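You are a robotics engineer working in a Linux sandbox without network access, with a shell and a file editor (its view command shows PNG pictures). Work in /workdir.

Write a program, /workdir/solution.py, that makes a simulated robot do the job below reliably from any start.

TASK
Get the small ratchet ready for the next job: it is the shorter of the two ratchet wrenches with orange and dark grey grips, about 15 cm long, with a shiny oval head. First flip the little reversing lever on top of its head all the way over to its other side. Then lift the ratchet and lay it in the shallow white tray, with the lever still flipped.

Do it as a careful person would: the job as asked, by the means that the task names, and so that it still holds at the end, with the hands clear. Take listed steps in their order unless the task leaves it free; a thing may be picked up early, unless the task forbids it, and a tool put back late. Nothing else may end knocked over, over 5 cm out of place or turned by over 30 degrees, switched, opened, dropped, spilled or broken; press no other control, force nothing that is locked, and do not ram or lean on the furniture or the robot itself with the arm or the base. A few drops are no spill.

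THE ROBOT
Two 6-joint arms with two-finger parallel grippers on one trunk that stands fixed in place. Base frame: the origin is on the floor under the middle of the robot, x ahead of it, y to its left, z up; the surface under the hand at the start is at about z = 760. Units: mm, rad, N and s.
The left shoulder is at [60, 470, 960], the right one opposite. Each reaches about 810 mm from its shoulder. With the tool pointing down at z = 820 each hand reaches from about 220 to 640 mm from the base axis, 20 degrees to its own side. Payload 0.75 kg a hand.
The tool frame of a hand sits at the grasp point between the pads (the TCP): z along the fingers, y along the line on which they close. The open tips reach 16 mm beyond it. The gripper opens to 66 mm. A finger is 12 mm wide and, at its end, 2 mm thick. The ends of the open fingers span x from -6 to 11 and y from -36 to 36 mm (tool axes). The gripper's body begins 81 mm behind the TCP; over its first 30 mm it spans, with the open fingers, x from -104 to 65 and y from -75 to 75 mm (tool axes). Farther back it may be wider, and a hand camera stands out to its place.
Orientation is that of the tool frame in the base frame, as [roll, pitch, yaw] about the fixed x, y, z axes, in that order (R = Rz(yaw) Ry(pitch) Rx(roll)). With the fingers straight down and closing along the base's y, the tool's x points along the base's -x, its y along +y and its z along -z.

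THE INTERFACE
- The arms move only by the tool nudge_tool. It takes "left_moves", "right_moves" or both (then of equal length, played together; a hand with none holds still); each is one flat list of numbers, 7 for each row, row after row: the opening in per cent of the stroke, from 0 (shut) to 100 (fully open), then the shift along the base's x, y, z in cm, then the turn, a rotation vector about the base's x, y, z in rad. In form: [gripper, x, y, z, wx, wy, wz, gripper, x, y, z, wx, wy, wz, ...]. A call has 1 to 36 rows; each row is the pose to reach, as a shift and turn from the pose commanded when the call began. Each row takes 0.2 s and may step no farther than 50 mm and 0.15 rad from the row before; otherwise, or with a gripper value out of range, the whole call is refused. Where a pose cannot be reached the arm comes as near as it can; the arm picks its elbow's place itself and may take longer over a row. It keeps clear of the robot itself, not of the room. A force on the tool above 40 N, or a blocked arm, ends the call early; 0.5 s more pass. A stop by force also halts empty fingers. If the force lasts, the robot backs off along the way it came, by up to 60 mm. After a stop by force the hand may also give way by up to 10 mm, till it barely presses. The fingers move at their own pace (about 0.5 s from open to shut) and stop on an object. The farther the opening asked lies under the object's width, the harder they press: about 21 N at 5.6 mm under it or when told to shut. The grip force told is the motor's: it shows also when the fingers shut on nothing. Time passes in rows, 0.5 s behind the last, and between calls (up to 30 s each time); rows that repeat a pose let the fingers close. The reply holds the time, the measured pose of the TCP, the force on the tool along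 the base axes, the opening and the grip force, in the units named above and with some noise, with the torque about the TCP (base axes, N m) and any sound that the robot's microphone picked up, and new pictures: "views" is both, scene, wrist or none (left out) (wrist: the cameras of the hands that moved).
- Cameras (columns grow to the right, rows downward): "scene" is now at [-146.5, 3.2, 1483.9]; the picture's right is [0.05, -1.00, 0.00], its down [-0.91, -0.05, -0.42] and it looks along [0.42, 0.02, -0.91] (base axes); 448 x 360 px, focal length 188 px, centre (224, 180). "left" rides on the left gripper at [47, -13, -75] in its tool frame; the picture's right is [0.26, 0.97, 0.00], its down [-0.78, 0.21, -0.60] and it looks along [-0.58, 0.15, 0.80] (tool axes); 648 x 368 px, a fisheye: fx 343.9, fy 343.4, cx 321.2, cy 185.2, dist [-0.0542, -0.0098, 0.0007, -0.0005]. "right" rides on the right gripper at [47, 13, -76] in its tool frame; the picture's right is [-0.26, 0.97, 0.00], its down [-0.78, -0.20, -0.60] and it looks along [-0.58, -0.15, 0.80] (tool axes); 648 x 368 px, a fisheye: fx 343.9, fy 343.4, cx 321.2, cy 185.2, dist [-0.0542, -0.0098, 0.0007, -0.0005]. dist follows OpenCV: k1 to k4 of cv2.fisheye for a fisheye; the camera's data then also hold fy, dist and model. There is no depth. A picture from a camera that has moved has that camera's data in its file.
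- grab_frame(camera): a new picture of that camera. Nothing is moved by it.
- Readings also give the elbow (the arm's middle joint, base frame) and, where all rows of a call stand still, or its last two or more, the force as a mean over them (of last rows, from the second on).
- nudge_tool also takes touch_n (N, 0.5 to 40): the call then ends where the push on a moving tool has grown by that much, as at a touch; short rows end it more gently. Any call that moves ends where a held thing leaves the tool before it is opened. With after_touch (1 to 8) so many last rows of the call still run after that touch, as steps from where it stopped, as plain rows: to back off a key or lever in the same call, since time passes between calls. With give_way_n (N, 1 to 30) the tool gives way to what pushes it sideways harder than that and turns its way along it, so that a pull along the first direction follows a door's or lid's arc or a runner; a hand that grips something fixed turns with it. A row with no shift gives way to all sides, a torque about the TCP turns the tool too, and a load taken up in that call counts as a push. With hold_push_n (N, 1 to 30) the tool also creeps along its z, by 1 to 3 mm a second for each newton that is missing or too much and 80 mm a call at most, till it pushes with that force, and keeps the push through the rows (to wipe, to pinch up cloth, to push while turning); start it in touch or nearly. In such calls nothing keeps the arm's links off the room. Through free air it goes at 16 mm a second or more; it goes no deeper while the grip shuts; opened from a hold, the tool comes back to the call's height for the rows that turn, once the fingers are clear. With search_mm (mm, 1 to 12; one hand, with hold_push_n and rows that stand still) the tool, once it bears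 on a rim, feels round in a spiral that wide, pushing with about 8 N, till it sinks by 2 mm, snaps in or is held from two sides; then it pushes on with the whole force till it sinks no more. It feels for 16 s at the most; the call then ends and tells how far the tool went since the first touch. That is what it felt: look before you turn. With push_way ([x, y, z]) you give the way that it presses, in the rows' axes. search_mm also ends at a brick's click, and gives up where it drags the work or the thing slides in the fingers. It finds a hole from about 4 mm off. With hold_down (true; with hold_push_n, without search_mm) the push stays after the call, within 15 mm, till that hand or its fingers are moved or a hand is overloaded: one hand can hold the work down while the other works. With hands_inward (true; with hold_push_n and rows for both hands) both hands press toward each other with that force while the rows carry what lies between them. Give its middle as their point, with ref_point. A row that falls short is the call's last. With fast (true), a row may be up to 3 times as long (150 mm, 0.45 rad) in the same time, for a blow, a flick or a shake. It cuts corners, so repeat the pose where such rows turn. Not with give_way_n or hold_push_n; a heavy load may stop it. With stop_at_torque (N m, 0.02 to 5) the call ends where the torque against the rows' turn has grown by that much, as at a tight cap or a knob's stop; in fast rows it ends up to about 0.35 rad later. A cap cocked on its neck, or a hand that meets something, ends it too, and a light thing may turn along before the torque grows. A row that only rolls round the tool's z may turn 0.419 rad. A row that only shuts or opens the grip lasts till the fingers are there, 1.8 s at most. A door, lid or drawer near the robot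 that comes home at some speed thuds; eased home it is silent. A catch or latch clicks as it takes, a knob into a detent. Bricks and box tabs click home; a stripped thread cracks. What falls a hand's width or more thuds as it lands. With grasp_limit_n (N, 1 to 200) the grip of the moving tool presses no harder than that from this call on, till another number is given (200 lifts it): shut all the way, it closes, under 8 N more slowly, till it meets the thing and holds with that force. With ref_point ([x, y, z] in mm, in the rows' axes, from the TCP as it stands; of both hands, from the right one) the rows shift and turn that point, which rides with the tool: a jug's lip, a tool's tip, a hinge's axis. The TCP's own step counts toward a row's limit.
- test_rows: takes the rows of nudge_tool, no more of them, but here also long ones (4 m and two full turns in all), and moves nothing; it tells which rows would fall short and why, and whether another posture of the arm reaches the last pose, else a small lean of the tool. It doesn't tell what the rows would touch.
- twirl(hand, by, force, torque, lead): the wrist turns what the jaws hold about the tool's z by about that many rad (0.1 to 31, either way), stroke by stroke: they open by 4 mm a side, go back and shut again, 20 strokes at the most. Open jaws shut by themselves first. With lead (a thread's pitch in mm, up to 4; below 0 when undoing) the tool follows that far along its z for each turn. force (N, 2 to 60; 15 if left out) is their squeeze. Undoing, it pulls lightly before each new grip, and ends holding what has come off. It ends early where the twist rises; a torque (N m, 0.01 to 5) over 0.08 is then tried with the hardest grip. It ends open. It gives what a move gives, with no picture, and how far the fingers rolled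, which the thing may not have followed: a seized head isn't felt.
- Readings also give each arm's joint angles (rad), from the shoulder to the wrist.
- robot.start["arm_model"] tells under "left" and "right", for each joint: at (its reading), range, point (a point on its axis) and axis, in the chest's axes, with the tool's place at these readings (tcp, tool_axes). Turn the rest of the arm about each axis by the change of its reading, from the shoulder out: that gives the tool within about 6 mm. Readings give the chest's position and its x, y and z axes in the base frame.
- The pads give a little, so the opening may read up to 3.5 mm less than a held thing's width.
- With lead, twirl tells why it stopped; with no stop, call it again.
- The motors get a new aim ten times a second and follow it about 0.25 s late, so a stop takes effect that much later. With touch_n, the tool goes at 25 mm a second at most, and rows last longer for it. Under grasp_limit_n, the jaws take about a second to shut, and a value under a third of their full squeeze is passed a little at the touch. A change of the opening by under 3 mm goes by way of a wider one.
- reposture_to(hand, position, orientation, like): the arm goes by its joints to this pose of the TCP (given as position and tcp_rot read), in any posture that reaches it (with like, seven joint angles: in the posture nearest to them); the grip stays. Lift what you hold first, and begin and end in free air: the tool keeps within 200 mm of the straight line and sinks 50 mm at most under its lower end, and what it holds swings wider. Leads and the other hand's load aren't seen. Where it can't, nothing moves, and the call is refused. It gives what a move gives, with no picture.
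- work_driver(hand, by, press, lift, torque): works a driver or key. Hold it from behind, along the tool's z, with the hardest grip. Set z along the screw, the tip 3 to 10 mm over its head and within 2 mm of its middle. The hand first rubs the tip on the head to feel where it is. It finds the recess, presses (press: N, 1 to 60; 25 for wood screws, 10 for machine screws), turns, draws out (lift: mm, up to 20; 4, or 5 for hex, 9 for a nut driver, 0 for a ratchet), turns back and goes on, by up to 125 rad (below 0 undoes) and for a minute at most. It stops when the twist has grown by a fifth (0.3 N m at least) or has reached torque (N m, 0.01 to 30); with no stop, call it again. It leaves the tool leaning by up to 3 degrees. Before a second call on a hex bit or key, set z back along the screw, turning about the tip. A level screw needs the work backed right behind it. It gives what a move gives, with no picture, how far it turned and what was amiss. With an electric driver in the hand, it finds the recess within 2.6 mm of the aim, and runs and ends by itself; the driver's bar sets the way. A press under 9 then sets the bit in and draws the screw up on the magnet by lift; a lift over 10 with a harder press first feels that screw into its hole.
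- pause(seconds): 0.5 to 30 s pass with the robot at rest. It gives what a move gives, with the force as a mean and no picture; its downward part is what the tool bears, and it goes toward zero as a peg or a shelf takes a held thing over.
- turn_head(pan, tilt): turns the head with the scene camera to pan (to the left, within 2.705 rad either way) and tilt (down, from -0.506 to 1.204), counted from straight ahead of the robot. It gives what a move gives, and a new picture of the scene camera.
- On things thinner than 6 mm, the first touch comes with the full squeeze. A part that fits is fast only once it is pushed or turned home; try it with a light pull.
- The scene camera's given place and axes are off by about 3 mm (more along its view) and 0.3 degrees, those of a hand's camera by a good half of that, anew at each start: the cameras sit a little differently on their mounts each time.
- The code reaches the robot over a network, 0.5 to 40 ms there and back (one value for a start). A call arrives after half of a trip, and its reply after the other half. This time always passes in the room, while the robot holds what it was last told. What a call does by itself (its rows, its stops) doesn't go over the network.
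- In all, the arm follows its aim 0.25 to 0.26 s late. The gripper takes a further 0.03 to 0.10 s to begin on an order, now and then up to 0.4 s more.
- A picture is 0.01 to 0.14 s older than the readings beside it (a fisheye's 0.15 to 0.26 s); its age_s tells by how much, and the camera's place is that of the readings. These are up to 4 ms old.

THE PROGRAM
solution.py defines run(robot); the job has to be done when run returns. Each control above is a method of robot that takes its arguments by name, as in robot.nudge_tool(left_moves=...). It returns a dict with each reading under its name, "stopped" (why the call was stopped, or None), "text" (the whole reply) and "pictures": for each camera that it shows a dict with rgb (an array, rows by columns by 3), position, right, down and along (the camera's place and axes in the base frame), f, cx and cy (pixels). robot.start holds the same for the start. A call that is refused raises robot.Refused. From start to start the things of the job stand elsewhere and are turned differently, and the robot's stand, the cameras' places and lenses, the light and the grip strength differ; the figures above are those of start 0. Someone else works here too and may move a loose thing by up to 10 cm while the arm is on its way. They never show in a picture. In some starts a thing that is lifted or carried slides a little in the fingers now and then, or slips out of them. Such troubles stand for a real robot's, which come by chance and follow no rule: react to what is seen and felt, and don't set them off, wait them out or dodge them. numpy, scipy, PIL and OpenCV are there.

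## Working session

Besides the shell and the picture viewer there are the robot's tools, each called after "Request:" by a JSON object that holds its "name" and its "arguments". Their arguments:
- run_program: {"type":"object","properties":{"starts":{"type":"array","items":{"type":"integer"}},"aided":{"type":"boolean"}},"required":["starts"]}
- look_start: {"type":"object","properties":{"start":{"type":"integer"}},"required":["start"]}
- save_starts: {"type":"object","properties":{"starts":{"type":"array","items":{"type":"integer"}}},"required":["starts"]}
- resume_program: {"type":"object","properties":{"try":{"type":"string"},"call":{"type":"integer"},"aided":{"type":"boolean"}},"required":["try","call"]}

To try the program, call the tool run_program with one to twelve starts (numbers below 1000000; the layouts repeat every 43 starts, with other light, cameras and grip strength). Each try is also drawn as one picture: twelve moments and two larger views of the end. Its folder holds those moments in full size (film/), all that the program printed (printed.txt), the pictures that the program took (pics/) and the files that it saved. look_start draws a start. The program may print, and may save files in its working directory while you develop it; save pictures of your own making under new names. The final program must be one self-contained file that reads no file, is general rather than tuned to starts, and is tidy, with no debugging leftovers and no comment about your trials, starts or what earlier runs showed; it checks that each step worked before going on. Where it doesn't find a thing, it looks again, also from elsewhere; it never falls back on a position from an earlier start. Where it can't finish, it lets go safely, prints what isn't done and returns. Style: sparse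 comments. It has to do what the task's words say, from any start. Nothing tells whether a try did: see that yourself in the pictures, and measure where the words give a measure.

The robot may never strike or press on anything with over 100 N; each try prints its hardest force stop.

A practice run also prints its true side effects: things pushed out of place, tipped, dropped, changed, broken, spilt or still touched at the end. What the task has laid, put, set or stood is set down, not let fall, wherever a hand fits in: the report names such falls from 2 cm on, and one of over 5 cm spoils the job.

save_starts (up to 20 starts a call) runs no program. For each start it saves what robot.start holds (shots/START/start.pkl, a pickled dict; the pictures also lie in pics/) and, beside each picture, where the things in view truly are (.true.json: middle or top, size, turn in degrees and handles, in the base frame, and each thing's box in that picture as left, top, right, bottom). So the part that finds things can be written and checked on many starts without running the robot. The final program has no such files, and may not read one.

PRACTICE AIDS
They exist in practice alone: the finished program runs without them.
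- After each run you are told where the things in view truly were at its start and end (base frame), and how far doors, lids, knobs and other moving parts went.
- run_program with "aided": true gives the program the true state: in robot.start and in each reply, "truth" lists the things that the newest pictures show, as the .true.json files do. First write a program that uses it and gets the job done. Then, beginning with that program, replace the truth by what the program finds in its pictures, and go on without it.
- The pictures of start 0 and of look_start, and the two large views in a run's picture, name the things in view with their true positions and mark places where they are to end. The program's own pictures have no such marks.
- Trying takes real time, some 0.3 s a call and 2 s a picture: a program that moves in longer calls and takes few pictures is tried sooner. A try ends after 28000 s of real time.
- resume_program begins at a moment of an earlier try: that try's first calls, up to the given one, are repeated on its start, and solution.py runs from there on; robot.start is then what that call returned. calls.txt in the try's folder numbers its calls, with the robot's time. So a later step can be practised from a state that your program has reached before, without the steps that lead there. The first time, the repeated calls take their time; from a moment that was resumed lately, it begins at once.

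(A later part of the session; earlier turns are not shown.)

```bash
cd /workdir/dev; cat head.py kinc.py cam.py arm.py
```

```text
"""Flips the small ratchet's reversing lever and lays the ratchet in the white tray.

The ratchet lies on its lever, so one hand holds it up while a fingertip of the other pushes the lever over.
The arms' readings are coarse, so every close move is aimed with the moving hand's own camera.
A pose is a pair (position, rotation matrix); lengths are in mm.
"""
import copy
import re

import cv2
import numpy as np
from scipy import ndimage as ndi
from scipy.spatial.transform import Rotation as Rot

UP = np.array([0, 0, 1.])
STROKE = 66.
TABLE = 760.
RIM = TABLE + 22


class Trouble(Exception):
    pass


# ---------------------------------------------------------------- geometry

def unit(v):
    v = np.asarray(v, float)
    return v / np.linalg.norm(v)


def level(v):
    return unit([v[0], v[1], 0])


def rv(v):
    return cv2.Rodrigues(np.asarray(v, float))[0]


def logr(R):
    return Rot.from_matrix(R).as_rotvec()


def frame(z, x):
    z = unit(z)
    x = unit(x - np.dot(x, z) * z)
    return np.column_stack([x, np.cross(z, x), z])


def join(a, b):
    return a[0] + a[1] @ b[0], a[1] @ b[1]


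def inverse(a):
    return -a[1].T @ a[0], a[1].T


def points(pose, local):
    return pose[0] + np.asarray(local, float) @ pose[1].T


def grid(*axes):
    return np.stack(np.meshgrid(*axes, indexing='ij'), -1).reshape(-1, len(axes))


def corner(a, b, r):
    """Signed distance to the quadrant a < 0, b < 0, rounded by r."""
    return np.hypot(np.maximum(a + r, 0), np.maximum(b + r, 0)) + np.minimum(np.maximum(a, b) + r, 0) - r


class Kin:
    """Kinematics of one arm: waist, shoulder, elbow and three wrist joints that meet in a point."""
    USED = [0, 1, 3, 4, 5, 6]

    def __init__(self, start, side):
        model = start['arm_model'][side]
        C, c = np.array(start['chest axes']).T, np.array(start['chest position'])
        self.at = np.array(model['at'])[self.USED]
        self.lo, self.hi = np.array(model['range'])[self.USED].T
        self.point = np.array(model['point'])[self.USED] @ C.T + c
        self.axis = np.array([unit(C @ model['axis'][i]) for i in self.USED])
        self.tool = C @ model['tcp'] + c, Rot.from_matrix(C @ np.array(model['tool_axes']).T).as_matrix()
        tcp, _, pts, axes = self.chain(np.zeros(6))
        self.shoulder, self.way = pts[1], np.sign(axes[0, 2])
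        upper = pts[2] - pts[1]
        self.upper, self.crook = np.linalg.norm(upper), np.arctan2(upper[0], upper[2])
        self.fore, self.hand = np.linalg.norm(pts[4] - pts[2]), np.linalg.norm(tcp - pts[4])

    def chain(self, q):
        link, pts, axes = (np.zeros(3), np.eye(3)), [], []
        for point, axis, angle in zip(self.point, self.axis, q - self.at):
            pts.append(points(link, point))
            axes.append(link[1] @ axis)
            R = rv(axis * angle)
            link = join(link, (point - R @ point, R))
        return *join(link, self.tool), np.array(pts), np.array(axes)

    def fk(self, q):
        return self.chain(q)[:2]

    def jacobian(self, q):
        p, _, pts, axes = self.chain(q)
        return np.vstack([np.cross(axes, p - pts).T, axes.T])

    def wrist(self, pose):
        return pose[0] - self.hand * pose[1][:, 2] - self.shoulder

    def spare(self, pose):
        """How much farther the arm could stretch."""
        return self.upper + self.fore - np.linalg.norm(self.wrist(pose))

    def ik(self, pose):
        w, a, b = self.wrist(pose), self.upper, self.fore
        waist = np.arctan2(w[1], w[0])
        bend = np.arccos(np.clip((w @ w - a * a - b * b) / (2 * a * b), -1, 1))
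        slope = np.arctan2(np.hypot(w[0], w[1]), w[2]) - np.arctan2(b * np.sin(bend), a + b * np.cos(bend))
        M = (rv(UP * waist) @ rv([0, slope + bend, 0])).T @ pose[1]
        wrist = np.arctan2(M[1, 2], M[0, 2]), np.arccos(np.clip(M[2, 2], -1, 1)), np.arctan2(M[2, 1], -M[2, 0])
        return np.array([waist, slope - self.crook, bend + self.crook, *wrist]) * [self.way, 1, 1, self.way, 1, self.way]

    def margin(self, q):
        """How far the joints are from a stop and the wrist from being straight."""
        return min((q - self.lo).min(), (self.hi - q).min(), q[4] - 0.25)

    def ease(self, pose):
        return min(self.margin(self.ik(pose)), self.spare(pose) / 80)


class Cam:
    """A picture with its camera: position p and axes R (right, down, along) in some frame."""

    def __init__(self, pic):
        self.rgb = np.ascontiguousarray(pic['rgb'][:, :, :3])
        self.p = np.array(pic['position'], float)
        self.R = Rot.from_matrix(np.column_stack([pic['right'], pic['down'], pic['along']])).as_matrix()
        self.f = np.array([pic['f'], pic.get('fy', pic['f'])], float)
        self.k = np.array(pic['dist'], float) if pic.get('model') == 'fisheye' else None
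        self.c = np.array([pic['cx'], pic['cy']], float) - (0.5 if self.k is None else 0)
        self.hidden = np.zeros(self.rgb.shape[:2], bool)

    def bend(self, t):
        s = t * t
        return t * (1 + s * (self.k[0] + s * (self.k[1] + s * (self.k[2] + s * self.k[3]))))

    def project(self, P):
        X = (np.asarray(P, float) - self.p) @ self.R
        if self.k is None:
            return X[..., :2] / np.maximum(X[..., 2:], 1e-6) * self.f + self.c
        r = np.maximum(np.hypot(X[..., 0], X[..., 1]), 1e-9)
        t = np.minimum(np.arctan2(r, X[..., 2]), 1.6)
        return X[..., :2] * (self.bend(t) / r)[..., None] * self.f + self.c

    def ray(self, uv):
        m = (np.asarray(uv, float) - self.c) / self.f
        r = np.maximum(np.hypot(m[..., 0], m[..., 1]), 1e-9)
        if self.k is None:
            t = np.arctan(r)
        else:
            t = r.copy()
            for _ in range(8):
                t = np.minimum(t + r - self.bend(t), 1.6)
        return np.concatenate([m * (np.sin(t) / r)[..., None], np.cos(t)[..., None]], -1) @ self.R.T

    def on_plane(self, uv, z):
        d = self.ray(uv)
        return self.p + d * ((z - self.p[2]) / np.minimum(d[..., 2], -1e-3))[..., None]

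    def shows(self, P):
        """Which of these points lie in the picture and aren't hidden."""
        uv = self.project(P)
        return ndi.map_coordinates(~self.hidden, [uv[..., 1], uv[..., 0]], order=0)

    def within(self, p, R):
        """The same picture with the camera's place given in the frame (p, R)."""
        c = copy.copy(self)
        c.p, c.R = R.T @ (self.p - p), R.T @ self.R
        return c


# ---------------------------------------------------------------- the arms

BITE = np.array([0, 0, 5.])
GRIPPER = np.vstack([grid([-104, 75], [-80, 80], [-70, -140]), [[0, 0, -260], [0, 0, 16]]])


def hand_roll(held):
    """How far the held ratchet's socket points away from the wrist."""
    return np.arctan2(held[1][1, 2], -held[1][2, 2])


def between_pads(held):
    R = frame(held[1][:, 2], held[1][:, 0] * [1, 0, 1])
    return points(held, SHANK) * [1, 0, 1] - R @ SHANK, R


class Body:
    """The robot, its latest readings and its two arms."""

    def __init__(self, robot):
        self.robot, self.reading, self.sounds = robot, robot.start, []
        self.arms = [Arm(self, side) for side in ('left', 'right')]

    def act(self, control, **arguments):
        self.reading = getattr(self.robot, control)(**arguments)
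        self.sounds += re.findall(r'\w+', str(self.reading.get('heard', '')))
        for arm in self.arms:
            if arm.held and arm.width < 5:
                arm.held = None
                raise Trouble('the ratchet has slipped out of the fingers')

    def other(self, arm):
        return self.arms[arm is self.arms[0]]

    def nearest(self, place):
        return min(self.arms, key=lambda arm: arm.distance(place))

    def holder(self):
        return next((arm for arm in self.arms if arm.held), None)


class Arm:
    def __init__(self, body, side):
        self.body, self.side = body, side
        self.kin = Kin(body.reading, side)
        self.opening = STROKE
        self.held = self.view = None
        self.mount = Cam(body.reading['pictures'][side]).within(*self.pose)
        self.shift = np.zeros(3)
        self.reserve = 28.

    def read(self, name):
        return np.array(self.body.reading[self.side + '_' + name])

    @property
    def pose(self):
        return self.read('position'), Rot.from_euler('xyz', self.read('tcp_rot')).as_matrix()

    @property
    def q(self):
        return self.read('joint angles')[Kin.USED]

    @property
    def width(self):
        return float(self.read('gripper_width'))

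    def distance(self, place):
        return np.linalg.norm(place[:2] - self.kin.shoulder[:2])

    def outline(self):
        """Convex bodies that enclose the gripper and what it holds."""
        bodies = [GRIPPER] + ([points(self.held, grid([-15, 135], [-11, 11], [-11, 11]))] if self.held else [])
        return [points(self.pose, P) for P in bodies]

    def rows(self, steps, **options):
        """Plays (shift, turn) rows and tells whether they were stopped."""
        rows = [float(v) for d, w in steps for v in (self.opening / STROKE * 100, *(np.asarray(d) / 10), *w)]
        self.body.act('nudge_tool', **{self.side + '_moves': rows}, **options)
        return bool(self.body.reading['stopped'])

    def blocked(self):
        """Near full stretch the joints' friction reads as a large force, so later poses keep the arm more bent."""
        if self.kin.spare(self.pose) < 60:
            self.reserve = min(self.reserve + 10, 60)
        return Trouble('the %s hand was stopped' % self.side)

    def by(self, shift, turn=(0, 0, 0), step=25., **options):
        shift, turn = np.asarray(shift, float), np.asarray(turn, float)
        n = int(np.clip(np.ceil(max(np.linalg.norm(shift) / step, np.linalg.norm(turn) / 0.12)), 1, 35))
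        return self.rows([(shift * min(i, n) / n, turn * min(i, n) / n) for i in range(1, n + 2)], **options)

    def go(self, pose, tries=2, within=2.5, step=15.):
        """A short straight move; a second try takes up what the soft joints left."""
        for _ in range(tries):
            p, R = self.pose
            shift, turn = pose[0] - p, logr(pose[1] @ R.T)
            if np.linalg.norm(shift) < within and np.linalg.norm(turn) < 0.03:
                return
            if self.by(shift, turn, step):
                raise self.blocked()

    def travel(self, pose):
        """A long straight move; the hand turns as its joints would, so that none runs into a stop."""
        q0, q1, p0 = self.q, self.kin.ik(pose), self.pose[0]

        def path(n):
            return [(p0 + t * (pose[0] - p0), self.kin.fk(q0 + t * (q1 - q0))[1]) for t in np.linspace(0, 1, n + 1)]

        rough = path(12)
        turning = max(np.linalg.norm(logr(a[1] @ b[1].T)) for a, b in zip(rough, rough[1:]))
        way = path(int(max(np.linalg.norm(pose[0] - p0) / 30, 12 * turning / 0.125)) + 1)
        for i in range(0, len(way) - 1, 22):
            (p, R), *part = way[i:i + 23]
            if self.rows([(at - p, logr(axes @ R.T)) for at, axes in part + part[-1:]]):
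                raise self.blocked()

    def creep(self, point, target):
        """Brings a point of the tool to a near target, if it can by waist and wrist alone; the other joints stick."""
        free = [0, 3, 4, 5]
        for _ in range(4):
            error, q = target - points(self.pose, point), self.q
            if np.linalg.norm(error) < 0.5:
                return
            J = self.kin.jacobian(q)[:, free]
            J[:3] += np.cross(J[3:].T, self.pose[1] @ point).T
            step = np.zeros(6)
            step[free] = np.linalg.lstsq(J * np.repeat([1, 15], 3)[:, None], np.r_[error, 0, 0, 0], rcond=None)[0]
            (p0, R0), (p1, R1) = self.kin.fk(q), self.kin.fk(q + step)
            easy = np.abs(step).max() < 0.25 and self.kin.margin(q + step) > 0.05
            if self.by(*((p1 - p0, logr(R1 @ R0.T)) if easy else (error,)), step=5):
                raise self.blocked()

    def touch_down(self, floor):
        """Lowers the hand till it touches, which it should do at about this height. Friction can feign a touch."""
        stalls = 0
        for _ in range(12):
            before = self.pose[0][2]
            touched = self.by(-UP * (max(before - floor, 0) + 25), step=5, touch_n=8 + 3 * stalls)
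            height = self.pose[0][2]
            stalls = stalls + 1 if height > before - 2 else 0
            dbg('touch', touched, 'left %.1f' % (height - floor), self.read('ft_force'))
            if touched and height < floor + (11 if stalls > 1 else 5):
                return
            if stalls > 3 or height < floor - 30:
                break
        raise Trouble('the %s hand does not come down where it should' % self.side)

    def drawn_in(self, p, R):
        """This pose, shifted toward the shoulder as far as it takes to keep the arm bent."""
        return p - level(self.kin.wrist((p, R))) * max(self.reserve - self.kin.spare((p, R)), 0), R

    def back_out(self, way):
        p, R = self.pose
        self.by(self.drawn_in(p - way * R[:, 2], R)[0] - p, step=15)

    def rise(self, height):
        p, R = self.pose
        if p[2] < height - 10:
            self.go(self.drawn_in(np.r_[p[:2], height], R), within=12)

    def grip(self, opening):
        self.opening = float(opening)
        self.rows([(np.zeros(3), np.zeros(3))] * 2)

    def aim(self, place, R, offset, wrist=None):
        """The pose with axes near R that has the place at this offset in the tool frame.

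        It leans outward as far as the reach asks, and stays on the same side of the wrist's stop as the given angle.
        """
        outward = np.cross(level(place - self.kin.shoulder), UP)
        for lean in np.arange(0, 0.6, 0.02):
            axes = rv(outward * lean) @ R
            pose = place - axes @ offset, axes
            if self.kin.spare(pose) > self.reserve + np.clip((pose[0][2] - RIM - 20) / 4, 0, 20):
                break
        q = self.kin.ik(pose)[5]
        near = q if wrist is None else wrist + (q - wrist + np.pi) % (2 * np.pi) - np.pi
        return pose[0], axes @ rv([0, 0, self.kin.way * (np.clip(near, self.kin.lo[5] + 0.1, self.kin.hi[5] - 0.1) - q)])

    def park(self):
        self.rise(TABLE + 110)
        x, z = (410, TABLE + 140) if self.held else (330, TABLE + 260)
        pose = np.array([x, 0.72 * self.kin.shoulder[1], z]), frame(-UP, np.array([-1., 0, 0]))
        posture = self.kin.ik(pose)
        if np.abs(self.q - posture).max() > 0.1:
            self.travel(pose)
        if np.abs(self.q - posture).max() > 0.4:
            self.body.act('reposture_to', hand=self.side, position=pose[0].tolist(), orientation=[np.pi, 0, np.pi],
                          like=np.insert(posture, 2, 0).tolist())

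    def look(self):
        """A new picture, with the camera placed in the base frame as this arm reads it."""
        cam = Cam(self.body.robot.grab_frame(camera=self.side)['pictures'][self.side])
        cam.p, cam.R = self.mount.p + self.shift, self.mount.R
        cam.hidden = finger_mask(cam, self.width)
        cam.p, cam.R = join(self.pose, (cam.p, cam.R))
        keep('look', self, cam)
        self.view = cam
        return cam

    def calibrate(self):
        """Finds the camera's true place on the hand from pictures of the fingers against the table."""
        views = [(self.mount, STROKE)]
        for opening in (30, 50):
            self.grip(opening)
            cam = copy.copy(self.look())
            cam.p, cam.R = self.mount.p, self.mount.R
            views.append((cam, opening))
        self.shift = mount_shift(views)
        dbg('calibrate', self.side, self.shift @ self.mount.R, *[(mount_shift([v]) - self.shift) @ self.mount.R for v in views])

    def grasp_pose(self, ratchet, most_lean, back=(0, 0, 0), wrist=None):
        """From above; over a ratchet on its side the hand leans toward the socket, which leaves the lever free."""
        tail, roll = level(ratchet[1][:, 0]), roll_of(ratchet)
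        lean = np.sign(roll) * np.clip(abs(roll) - 1.35, 0, most_lean)
        return self.aim(points(ratchet, SHANK), rv(tail * lean) @ frame(-UP, tail), BITE + back, wrist)

    def check_grasp(self):
        """Measures how the ratchet sits in the fingers."""
        cam, shank, best = self.look(), points(self.held, SHANK), (0.75, self.held)
        for droop in (0, -0.3, 0.3, -0.6, 0.6):
            R = rv([0, droop, 0]) @ self.held[1]
            ratchet, overlap = fit_grip(cam, join(self.pose, (shank - R @ SHANK, R)), [6, 2, 4, 0.15, 0.1, 0.05])
            truth('held %.2f' % overlap, self, ratchet)
            if overlap > best[0]:
                best = overlap, join(inverse(self.pose), ratchet)
            if overlap > 0.92:
                break
        self.held = best[1]

    def carrying(self, point, place, tail, lean=0.):
        """The tool pose that has the held ratchet level, with a point of it at the place."""
        R = rv(tail * lean) @ frame(tail, -UP) @ frame(self.held[1][:, 0], UP).T
        return place - R @ points(self.held, point), R

    def put_down(self, floor, opening):
        """Lowers the ratchet till it rests, lets go, and gives its pose."""
        self.touch_down(floor)
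        ratchet, self.held = join(self.pose, self.held), None
        truth('down', self, ratchet, True)
        self.grip(opening)
        self.back_out(45)
        self.rise(TABLE + 75)
        return ratchet
```

```bash
cd /workdir/dev; cat vis.py
```

```text
# ---------------------------------------------------------------- fitting tools

def sample(img, uv):
    return ndi.map_coordinates(img, [uv[..., 1], uv[..., 0]], order=1, mode='nearest')


def log_grey(cam):
    return np.log(cam.rgb.astype('f4').mean(2) + 15)


def soft(d):
    return 0.5 - 0.5 * np.tanh(d)


def tame(r, scale):
    return r / (1 + (r / scale) ** 2) ** 0.25


def fit_pose(residual, pose, about, spread, prior=None, rounds=12):
    """Damped Gauss-Newton on a pose; spread says how far it may lie from the prior, in the prior's axes."""
    prior = prior or pose
    about, steps = np.array(about, float), np.array([0.15, 0.15, 0.15, 0.015, 0.008, 0.008])

    def moved(pose, d):
        R = pose[1] @ rv(d[3:])
        return pose[0] + pose[1] @ (about + d[:3]) - R @ about, R

    def cost(pose):
        p, R = join(inverse(prior), pose)
        return np.r_[residual(pose), np.r_[p + R @ about - about, logr(R)] / spread]

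    r, damp = cost(pose), 1e-3
    for _ in range(rounds):
        J = np.array([cost(moved(pose, e)) - cost(moved(pose, -e)) for e in np.diag(steps)]).T / 2
        H = J.T @ J
        for _ in range(6):
            d = -np.linalg.solve(H + damp * np.diag(np.diag(H) + 1e-9), J.T @ r)
            trial = moved(pose, d * steps)
            r1 = cost(trial)
            if r1 @ r1 < r @ r:
                pose, r, damp = trial, r1, damp / 4
                break
            damp *= 8
        else:
            break
        if np.abs(d).max() < 0.15:
            break
    return pose


# ---------------------------------------------------------------- the hand's own fingers

# Tool frame, with y counted outward from the finger's inner face.
TIP = np.array([8.5, 0, 16])
FINGER_EDGES = np.array([[[8.5, 0.1, 16], [-1.5, 0.1, 16]],
                         [[-1.5, 0.1, 16], [-14.3, 3.6, -20]],
                         [[8.5, 1.3, 16], [10.8, 9.4, 1.3]]])
FINGER_HULLS = ([[10, -1, 17], [10, 3, 17], [-3, -1, 17], [-32, -1, -55], [17, -1, -30], [17, 30, -30], [-32, 35, -55]],
                [[22, -1, -26], [22, 32, -26], [26, -1, -50], [26, 36, -50], [-20, -1, -60], [-20, 40, -60]])


def shadow(cam, hulls):
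    """The pixels that these convex bodies cover."""
    mask = np.zeros(cam.rgb.shape[:2], 'u1')
    for P in hulls:
        uv = cam.project((P[:, None] + P[None]).reshape(-1, 3) / 2)
        cv2.fillConvexPoly(mask, cv2.convexHull(np.round(uv).astype('i4')), 1)
    return mask > 0


def finger_mask(cam, width):
    return shadow(cam, [(np.array(hull) + [0, width / 2, 0]) * [1, side, 1] for hull in FINGER_HULLS for side in (-1, 1)])


def finger_score(cam, width, shifts, blur):
    """How well the fingers' outline fits the picture, for each shift of the camera on its mount."""
    gy, gx = np.gradient(np.sqrt(cv2.GaussianBlur(cam.rgb.astype('f4').mean(2), (0, 0), blur) + 5))
    t = np.linspace(0.15, 0.85, 10)[:, None]
    scores = []
    for side in (-1, 1):
        for k, (a, b) in enumerate(FINGER_EDGES):
            if k < 2 and width / 2 - side * cam.p[1] < 6:
                continue
            P = (a + t * (b - a) + [0, width / 2, 0]) * [1, side, 1]
            uv = cam.project(P)
            n = np.gradient(uv, axis=0)[:, ::-1] * [1, -1]
            n /= np.linalg.norm(n, axis=1)[:, None]
            n *= np.sign(((uv - cam.project([3, side * (width / 2 + 3), 5])) * n).sum())
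            U = uv + np.tensordot(shifts, np.array([cam.project(P - e) - uv for e in np.eye(3)]), 1)
            slope = (sample(gx, U) * n[:, 0] + sample(gy, U) * n[:, 1]) * blur
            scores.append(np.log1p(np.maximum(slope, 0) / 0.15).mean(1))
    return np.mean(scores, 0)


def mount_shift(views):
    """Where the camera truly sits on its mount, from views (camera in the tool frame, opening) of the fingers."""
    best = np.zeros(3)
    for reach, step, blur in ((6, 0.5, 1.5), (1, 0.125, 0.8)):
        s = np.arange(-reach, reach + 0.01, step)
        shifts = best + grid(s, s, s * 1.5) @ views[0][0].R.T
        score = np.mean([finger_score(cam, width, shifts, blur) for cam, width in views], 0)
        best = shifts[np.argmax(score - 0.001 * (shifts ** 2).sum(1))]
    return best


# ---------------------------------------------------------------- the ratchet

# Ratchet frame: origin in the middle of the head, x toward the tail, z toward the socket; the lever is on -z.
SHANK = np.array([45., 0, 0])
MIDDLE = np.array([59.3, 0, 0])
ORANGE = np.array([82., 0, 0])
PIVOT = np.array([14.2, 0, -5.65])
SPINE = np.linspace([-12.7, 0, 0], [131.3, 0, 0], 7)
ENDS = np.array([SPINE[0], SPINE[-1], [0, 0, 38]])
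GRIP = np.linspace([61, 0, 0], [130, 0, 0], 24)
LEVER_ANGLES = np.arange(-30, 31, 2.5)
AXIS_HEIGHT = 11.


def orangeness(rgb):
    r, g, b = np.moveaxis(rgb.astype('f4'), -1, 0)
    # Glare clips the red channel; the other two tell how much of it is lost.
    red = np.where(r > 243, np.maximum(r - g, np.minimum(1.6 * (g - b), 3 * (r - g))), r - g)
    return np.minimum(np.minimum(red, 1.8 * (g - b)) / (np.minimum(r, 190) + 35), 0.5)


def grip_radius(x):
    return np.interp(x, [63, 68, 78, 92, 106, 118, 126, 131.3], [9.1, 9.7, 9.5, 10.3, 10.8, 10, 7.3, 5.2])


def grip_paint(x, y, z):
    """Signed distance along the grip's surface to its orange collar, stripes and tail dots."""
    wide = 10 * np.arctan2(np.abs(y), np.abs(z)) - np.interp(x, [70, 105], [6.3, 6.6])
    paint = np.where(x < 85, -corner(-wide, 72 - x, 5.8), corner(wide, x - 106.4, 5.2))
    return np.minimum(paint, np.hypot(x - 124.9, y) - 4.2)


def grip_distance(origin, rays, pose):
    """For each ray, about how far it passes outside the orange."""
    o, d = (origin - pose[0]) @ pose[1], rays @ pose[1]
    side = np.maximum(np.hypot(d[:, 1], d[:, 2]), 0.1)
    t = (-(d[:, 1:] @ o[1:]) / side ** 2)[:, None] + np.linspace(-11.5, 11.5, 14) / side[:, None]
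    x, y, z = (o[i] + t * d[:, i, None] for i in range(3))
    rho = np.hypot(y, z)
    solid = np.minimum(np.maximum(corner(rho - grip_radius(x), 60.8 - x, 3.8), x - 131.3), np.maximum(rho - 5.5, x - 63))
    low, n = solid.min(1), np.arange(len(solid))
    i = np.maximum((solid <= np.maximum(low, 0)[:, None]).argmax(1), 1)
    w = np.clip(solid[n, i] / np.minimum(solid[n, i] - solid[n, i - 1], -1e-6), 0, 1)
    x, y, z, rho = (v[n, i] * (1 - w) + v[n, i - 1] * w for v in (x, y, z, rho))
    shank = np.where(x < 63, np.maximum(60.8 - x, 0) - (rho - 5.5), -9)
    return np.maximum(np.maximum(low, grip_paint(x, y, z)), shank)


def fit_grip(cam, pose, spread, margins=(14, 6), rounds=10):
    """Fits the grip to the orange in the picture; gives the pose and the overlap of the two (0 to 1)."""
    prior, size, orange = pose, cam.rgb.shape[1::-1], orangeness(cam.rgb)
    for margin in margins:
        box = cam.project(points(pose, grid([50, 80, 105, 135], [-11 - margin, 11 + margin], [-11, 11])))
        lo, hi = (np.clip(v, 0, size).astype(int) for v in (box.min(0) - 8, box.max(0) + 8))
        if (hi - lo).min() < 4:
            return pose, 0.
        stride = max(1, int(np.sqrt(np.prod(hi - lo) / (1200 if margin > 8 else 3500))))
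        uv = grid(np.arange(lo[0], hi[0], stride), np.arange(lo[1], hi[1], stride))
        uv = uv[~cam.hidden[uv[:, 1], uv[:, 0]]]
        rays = cam.ray(uv)
        near = grip_distance(cam.p, rays, pose) < margin
        if near.sum() < 30:
            return pose, 0.
        rays, seen = rays[near], orange[uv[near, 1], uv[near, 0]]
        seen = np.clip((seen / max(np.percentile(seen, 95), 0.33) - 0.25) / 0.45, 0, 1)
        pixel = np.linalg.norm(points(pose, ORANGE) - cam.p) / cam.f[0]
        blur = 2. if margin > 8 else pixel * stride ** 0.5
        pose = fit_pose(lambda at: tame(soft(grip_distance(cam.p, rays, at) / blur) - seen, 0.4),
                        pose, ORANGE, spread, prior, rounds)
    off = grip_distance(cam.p, rays, pose)
    agree = ((off < 0) & (seen > 0.5)).sum()
    differ = (((off < 0) != (seen > 0.5)) & (np.abs(off) > 0.3 + pixel / 2)).sum()
    return pose, agree / max(agree + differ, 40)


def orange_spots(cam, least, area):
    """The middles of the orange patches whose area on the table (mm2) could be that of the grip."""
    labels, _ = ndi.label(orangeness(cam.rgb) > least, np.ones((3, 3)))
    spots = []
    for k, box in enumerate(ndi.find_objects(labels), 1):
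        uv = np.argwhere(labels[box] == k)[:, ::-1] + [box[1].start, box[0].start]
        middle = cam.on_plane(uv.mean(0), TABLE + AXIS_HEIGHT + 6)
        if area[0] < len(uv) * (np.linalg.norm(middle - cam.p) / cam.f[0]) ** 2 < area[1] and len(uv) > 2:
            spots.append(middle)
    return spots


def roll_of(pose):
    return np.arctan2(pose[1][2, 1], pose[1][2, 2])


def on_side(pose):
    return abs(roll_of(pose)) > 1.3


def guess_poses(cam, spot):
    """The likeliest poses, each with another heading, of a lying ratchet whose orange shows at the spot."""
    mm, view = 1.5, unit(cam.p - spot)
    s = np.arange(-50, 51) * mm
    orange = sample(orangeness(cam.rgb), cam.project(spot + grid(s, s, [0]))).reshape(len(s), -1)
    orange = np.clip((orange / max(np.percentile(orange[35:66, 35:66], 95), 0.33) - 0.25) / 0.45, 0, 1).astype('f4')
    x, a = grid(np.arange(61, 130.), np.arange(60) * np.pi / 30).T
    normal = np.column_stack([0 * x, np.sin(a), np.cos(a)])
    P = normal * grip_radius(x)[:, None] + x[:, None] * [1, 0, 0]
    normal, P = (v[grip_paint(*P.T) < -0.4] for v in (normal, P))
    options = []
    for yaw, roll in grid(np.arange(48) * np.pi / 24, np.arange(7) * np.pi / 7):
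        R = rv(UP * yaw) @ rv([roll, 0, 0])
        p = spot - R @ ORANGE + view * (TABLE + AXIS_HEIGHT - spot[2]) / view[2]
        rays = points((p, R), P[normal @ (view @ R) > 0.1]) - cam.p
        flat = (cam.p - spot)[:2] + rays[:, :2] * (spot[2] - cam.p[2]) / rays[:, 2:]
        drawn = np.zeros((77, 77), 'f4')
        drawn[tuple(np.clip(np.round(flat / mm).astype(int) + 38, 0, 76).T)] = 1
        gain = cv2.matchTemplate(orange, drawn, cv2.TM_CCORR) - 0.45 * drawn.sum()
        i, j = np.unravel_index(gain.argmax(), gain.shape)
        options.append((gain[i, j], (p + [(i - 12) * mm, (j - 12) * mm, 0], R)))
    best = []
    for _, pose in sorted(options, key=lambda o: -o[0]):
        if len(best) < 3 and all(pose[1][:, 0] @ other[1][:, 0] < 0.8 for other in best):
            best.append(pose)
    return best


def socket_contrast(cam, pose):
    """How sharply the picture varies where this pose has the socket."""
    uv = cam.project(points(pose, grid(np.arange(-9, 10), [0], np.arange(13, 34))))
    return np.abs(np.diff(sample(log_grey(cam), uv).reshape(19, -1), axis=0)).mean()


def propped(cam, pose, pitch):
    """A pose that looks much the same from the camera, but has one end raised as by the tray's rim."""
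    grip, R = points(pose, ORANGE), rv(np.cross(pose[1][:, 0], UP) * pitch) @ pose[1]
    return grip + 12 * unit(cam.p - grip) - R @ ORANGE, R


def ratchet_fits(cam, near, reach):
    """Yields (overlap, pose) for fits of a lying ratchet to the orange spots near this place, the likeliest first."""
    spots = [s for s in orange_spots(cam, 0.27, (80, 1600)) if np.linalg.norm((s - near)[:2]) < reach]
    for spot in sorted(spots, key=lambda s: np.linalg.norm(s - near))[:3]:
        tries = [fit_grip(cam, pose, [12, 12, 12, 1, 0.1, 0.2], (14,), 5) for pose in guess_poses(cam, spot)]
        guesses = [pose for pose, _ in sorted(tries, key=lambda t: -t[1])[:2]]
        for guess in guesses + [propped(cam, guesses[0], pitch) for pitch in (0.22, -0.22)]:
            pose, overlap = fit_grip(cam, guess, [12, 12, 12, 1, 0.05, 0.1])
            height = points(pose, ORANGE)[2] - TABLE - AXIS_HEIGHT
            lying = abs(height - 3) < 18 + 0.1 * (cam.p[2] - TABLE) and abs(pose[1][2, 0]) < 0.4
            dbg('  spot', spot, 'overlap %.2f height %.0f pitch %.2f seen %.2f' % (overlap, height, pose[1][2, 0], cam.shows(points(pose, GRIP)).mean()))
            if lying and cam.shows(points(pose, GRIP)).mean() > 0.75:
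                yield overlap, pose


def find_ratchet(cam, near, reach):
    """The small ratchet on the table, in a hand camera's picture, or None. Other orange tools fit worse."""
    best, found = 0.88, None
    for overlap, pose in ratchet_fits(cam, near, reach):
        if overlap > best:
            best, found = overlap, pose
        if best > 0.94:
            break
    if not found:
        return None
    p, R = found
    # The grip looks alike from both faces. The socket rests pointing up or to a side.
    return max([(p, R), (p, R * [1, -1, -1])], key=lambda f: f[1][2, 2] if abs(R[2, 2]) > 0.5 else socket_contrast(cam, f))


# ---------------------------------------------------------------- the plate on the head and its lever

def plate_marks(x, y, blur=0.5):
    """Darkness of the ring round the release button, the two screw holes and the lever's hub."""
    return (soft((np.abs(np.hypot(x, y) - 5.73) - 0.67) / blur) + soft((np.hypot(x - 9.24, np.abs(y) - 6.79) - 1.29) / blur)
            + soft((np.hypot(x - PIVOT[0], y) - 2.98) / blur))


def plate_used(x, y):
    """The part of the plate that neither button nor lever hides from a camera beyond the head."""
    ring, hub = np.hypot(x, y), np.hypot(x - PIVOT[0], y)
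    return (((ring > np.where(x < -1, 4.5, 5.7)) & (ring < 8.2)) | (np.hypot(x - 9.24, np.abs(y) - 6.79) < 2.5)
            | ((hub > 2.2) & (hub < 4.7) & (x < 13.5)))


def search_plate(cam, pose, reach):
    """The best place, distance and turn for the plate's marks near the given pose."""
    mm = 0.4
    s = np.arange(-reach - 20, reach + 20, mm)
    P = points(pose, np.stack([*np.meshgrid(s + 4, s), np.full((len(s), len(s)), PIVOT[2])], -1))
    flat = sample(log_grey(cam), cam.project(P))
    flat = (flat - cv2.GaussianBlur(flat, (0, 0), 3 / mm)).astype('f4')
    u, v = np.meshgrid(np.arange(-40, 41) * mm, np.arange(-30, 31) * mm)
    best, sizes = (-1,), 4 if reach > 12 else 2
    for size in 1.05 ** np.arange(-sizes, sizes + 1):
        for turn in np.arange(1 - sizes, sizes) * 0.08:
            x, y = (u * np.cos(turn) + v * np.sin(turn)) / size + 4, (v * np.cos(turn) - u * np.sin(turn)) / size
            used, marks = plate_used(x, y).astype('f4'), plate_marks(x, y, 0.6)
            marks = ((marks[used > 0].mean() - marks) * used).astype('f4')
            fit, mean, square = (cv2.matchTemplate(a, b, cv2.TM_CCORR) for a, b in ((flat, marks), (flat, used), (flat ** 2, used)))
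            match = fit / np.linalg.norm(marks) / np.sqrt(np.maximum(square - mean ** 2 / used.sum(), 0) + 1)
            j, i = np.unravel_index(match.argmax(), match.shape)
            best = max(best, (match[j, i], size, turn, j, i))
    _, size, turn, j, i = best
    R = pose[1] @ rv([0, 0, turn])
    return cam.p + (P[j + 30, i + 40] - cam.p) / size - R @ [4, 0, PIVOT[2]], R


def find_plate(cam, pose, reach):
    """The ratchet's pose from the marks on its plate, and their correlation with the picture."""
    xy = grid(np.arange(-8.5, 15, 0.35), np.arange(-9.5, 9.51, 0.35))
    x, y = xy[plate_used(*xy.T)].T
    P = np.column_stack([x, y, np.full(len(x), PIVOT[2])])
    shade = np.linalg.qr(np.column_stack([x ** 0, x, y, x * x, x * y, y * y]))[0]
    marks, grey = plate_marks(x, y), log_grey(cam)
    marks -= shade @ (shade.T @ marks)

    def seen(at):
        v = sample(grey, cam.project(points(at, P)))
        v -= shade @ (shade.T @ v)
        return -v * (np.linalg.norm(marks) / (np.linalg.norm(v) + 1e-6))

    pose = fit_pose(lambda at: tame(seen(at) - marks, 0.3), search_plate(cam, pose, reach), [9, 0, PIVOT[2]],
                    [20, 20, 20, 0.1, 0.1, 0.1])
    return pose, seen(pose) @ marks / (marks @ marks)


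def lever_votes(cam, pose):
    """For each of the lever's angles (toward the ratchet's +y), how well the picture's edges run along such a blade."""
    colours = [np.log(c.astype('f4') + 15) for c in np.moveaxis(cam.rgb, -1, 0)]
    along, across, votes = np.arange(1, 8.5, 0.4), np.arange(-2, 2.01, 0.25), []
    for angle in np.radians(LEVER_ANGLES):
        uv = cam.project(points(pose, PIVOT + grid(along, across, [-2.5]) @ rv([0, 0, angle]).T))
        strip = np.stack([sample(c, uv) for c in colours], -1).reshape(len(along), len(across), 3)
        a, b = (np.linalg.norm(g, axis=-1) for g in np.gradient(strip, 0.4, 0.25, axis=(0, 1)))
        votes.append(((b - a) / (np.hypot(a, b) + 0.1)).mean())
    return np.array(votes)


# ---------------------------------------------------------------- the tray

def rim_distance(tray, P):
    """How far these points lie outside the tray's rim, seen from above."""
    return corner(*(np.abs(points(inverse(tray), P)[..., :2]) - [95, 55]).T, 10)


def paleness(cam):
    """How much each pixel looks like the white tray."""
    rgb = cv2.GaussianBlur(cam.rgb.astype('f4'), (0, 0), 0.7 if cam.k is None else 2.5)
    r, g, b = np.moveaxis(rgb, -1, 0)
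    tint = np.maximum(np.abs((2 * g - r - b) / (r + g + b + 1) - 0.01), (r - b) / (r + g + b + 1) - 0.07)
    return soft((tint - 0.085) / 0.025) * soft((62 - rgb.mean(2)) / 12)


def tray_distance(origin, rays, pose):
    o, d = (origin - pose[0]) @ pose[1], rays @ pose[1]
    far = []
    for z, half in ((0, (95, 55)), (-11, (92, 52)), (-21, (89, 49))):
        xy = o[:2] + d[:, :2] * ((z - o[2]) / np.minimum(d[:, 2], -0.05))[:, None]
        far.append(corner(*(np.abs(xy) - half).T, 10))
    return np.min(far, 0)


def find_tray(cam, near, reach):
    """The pose of the tray's rim (x along its length) in a picture in the base frame, or None."""
    mm, pale, known = 3., paleness(cam), ~cam.hidden
    s = np.arange(-reach - 135, reach + 136, mm)
    P = np.stack([*np.meshgrid(near[0] + s, near[1] + s), np.full((len(s), len(s)), RIM)], -1)
    uv = cam.project(P).astype('f4')
    weight = cv2.remap(known.astype('f4'), uv, None, cv2.INTER_LINEAR)
    flat = (2 * cv2.remap(pale, uv, None, cv2.INTER_LINEAR) - 1) * weight
    u, v = np.meshgrid(*[np.arange(-45, 46) * mm] * 2)
    best = (-9,)
    for yaw in np.arange(0, np.pi, np.pi / 45):
        c, n = np.cos(yaw), np.sin(yaw)
        d = corner(np.abs(c * u + n * v) - 95, np.abs(c * v - n * u) - 55, 10)
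        bands = [(b / b.sum()).astype('f4') for b in (d < -2, (d > 4) & (d < 22))]
        inner, outer = (cv2.matchTemplate(flat, b, cv2.TM_CCORR) / (cv2.matchTemplate(weight, b, cv2.TM_CCORR) + 0.05)
                        for b in bands)
        j, i = np.unravel_index((inner - outer).argmax(), inner.shape)
        best = max(best, (inner[j, i] - outer[j, i], yaw, j, i))
    match, yaw, j, i = best
    dbg('tray match %.2f' % match)
    if match < 1.1:
        return None
    pose = prior = P[j + 45, i + 45], rv([0, 0, yaw])
    uv = grid(*(np.arange(0, n, 1 if cam.k is None else 4) for n in pale.shape[::-1]))
    uv = uv[known[uv[:, 1], uv[:, 0]]]
    rays, seen = cam.ray(uv), pale[uv[:, 1], uv[:, 0]]
    spread = [20, 20, 0.2, 0.001, 0.001, 0.2] if cam.k is None else [10, 10, 4, 0.015, 0.015, 0.1]
    for margin, blur in ((25, 5), (12, 2.5)):
        band = np.abs(tray_distance(cam.p, rays, pose)) < margin
        pose = fit_pose(lambda at: tame(soft(tray_distance(cam.p, rays[band], at) / blur) - seen[band], 0.3),
                        pose, np.zeros(3), spread, prior)
    return pose


def table_edge(cam):
    """How far ahead of the robot the green cloth begins."""
    x, y = np.arange(100, 500, 3.), np.arange(-400, 401, 10.)
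    uv = cam.project(grid(x, y, [TABLE]))
    r, g, b = (sample(c.astype('f4'), uv).reshape(len(x), -1) for c in np.moveaxis(cam.rgb, -1, 0))
    green = ndi.uniform_filter((2 * g - r - b) / (r + g + b + 60), (3, 5)) > 0.09
    return np.median(x[green.argmax(0)][green.any(0)]) if green.any() else x[-1]
```

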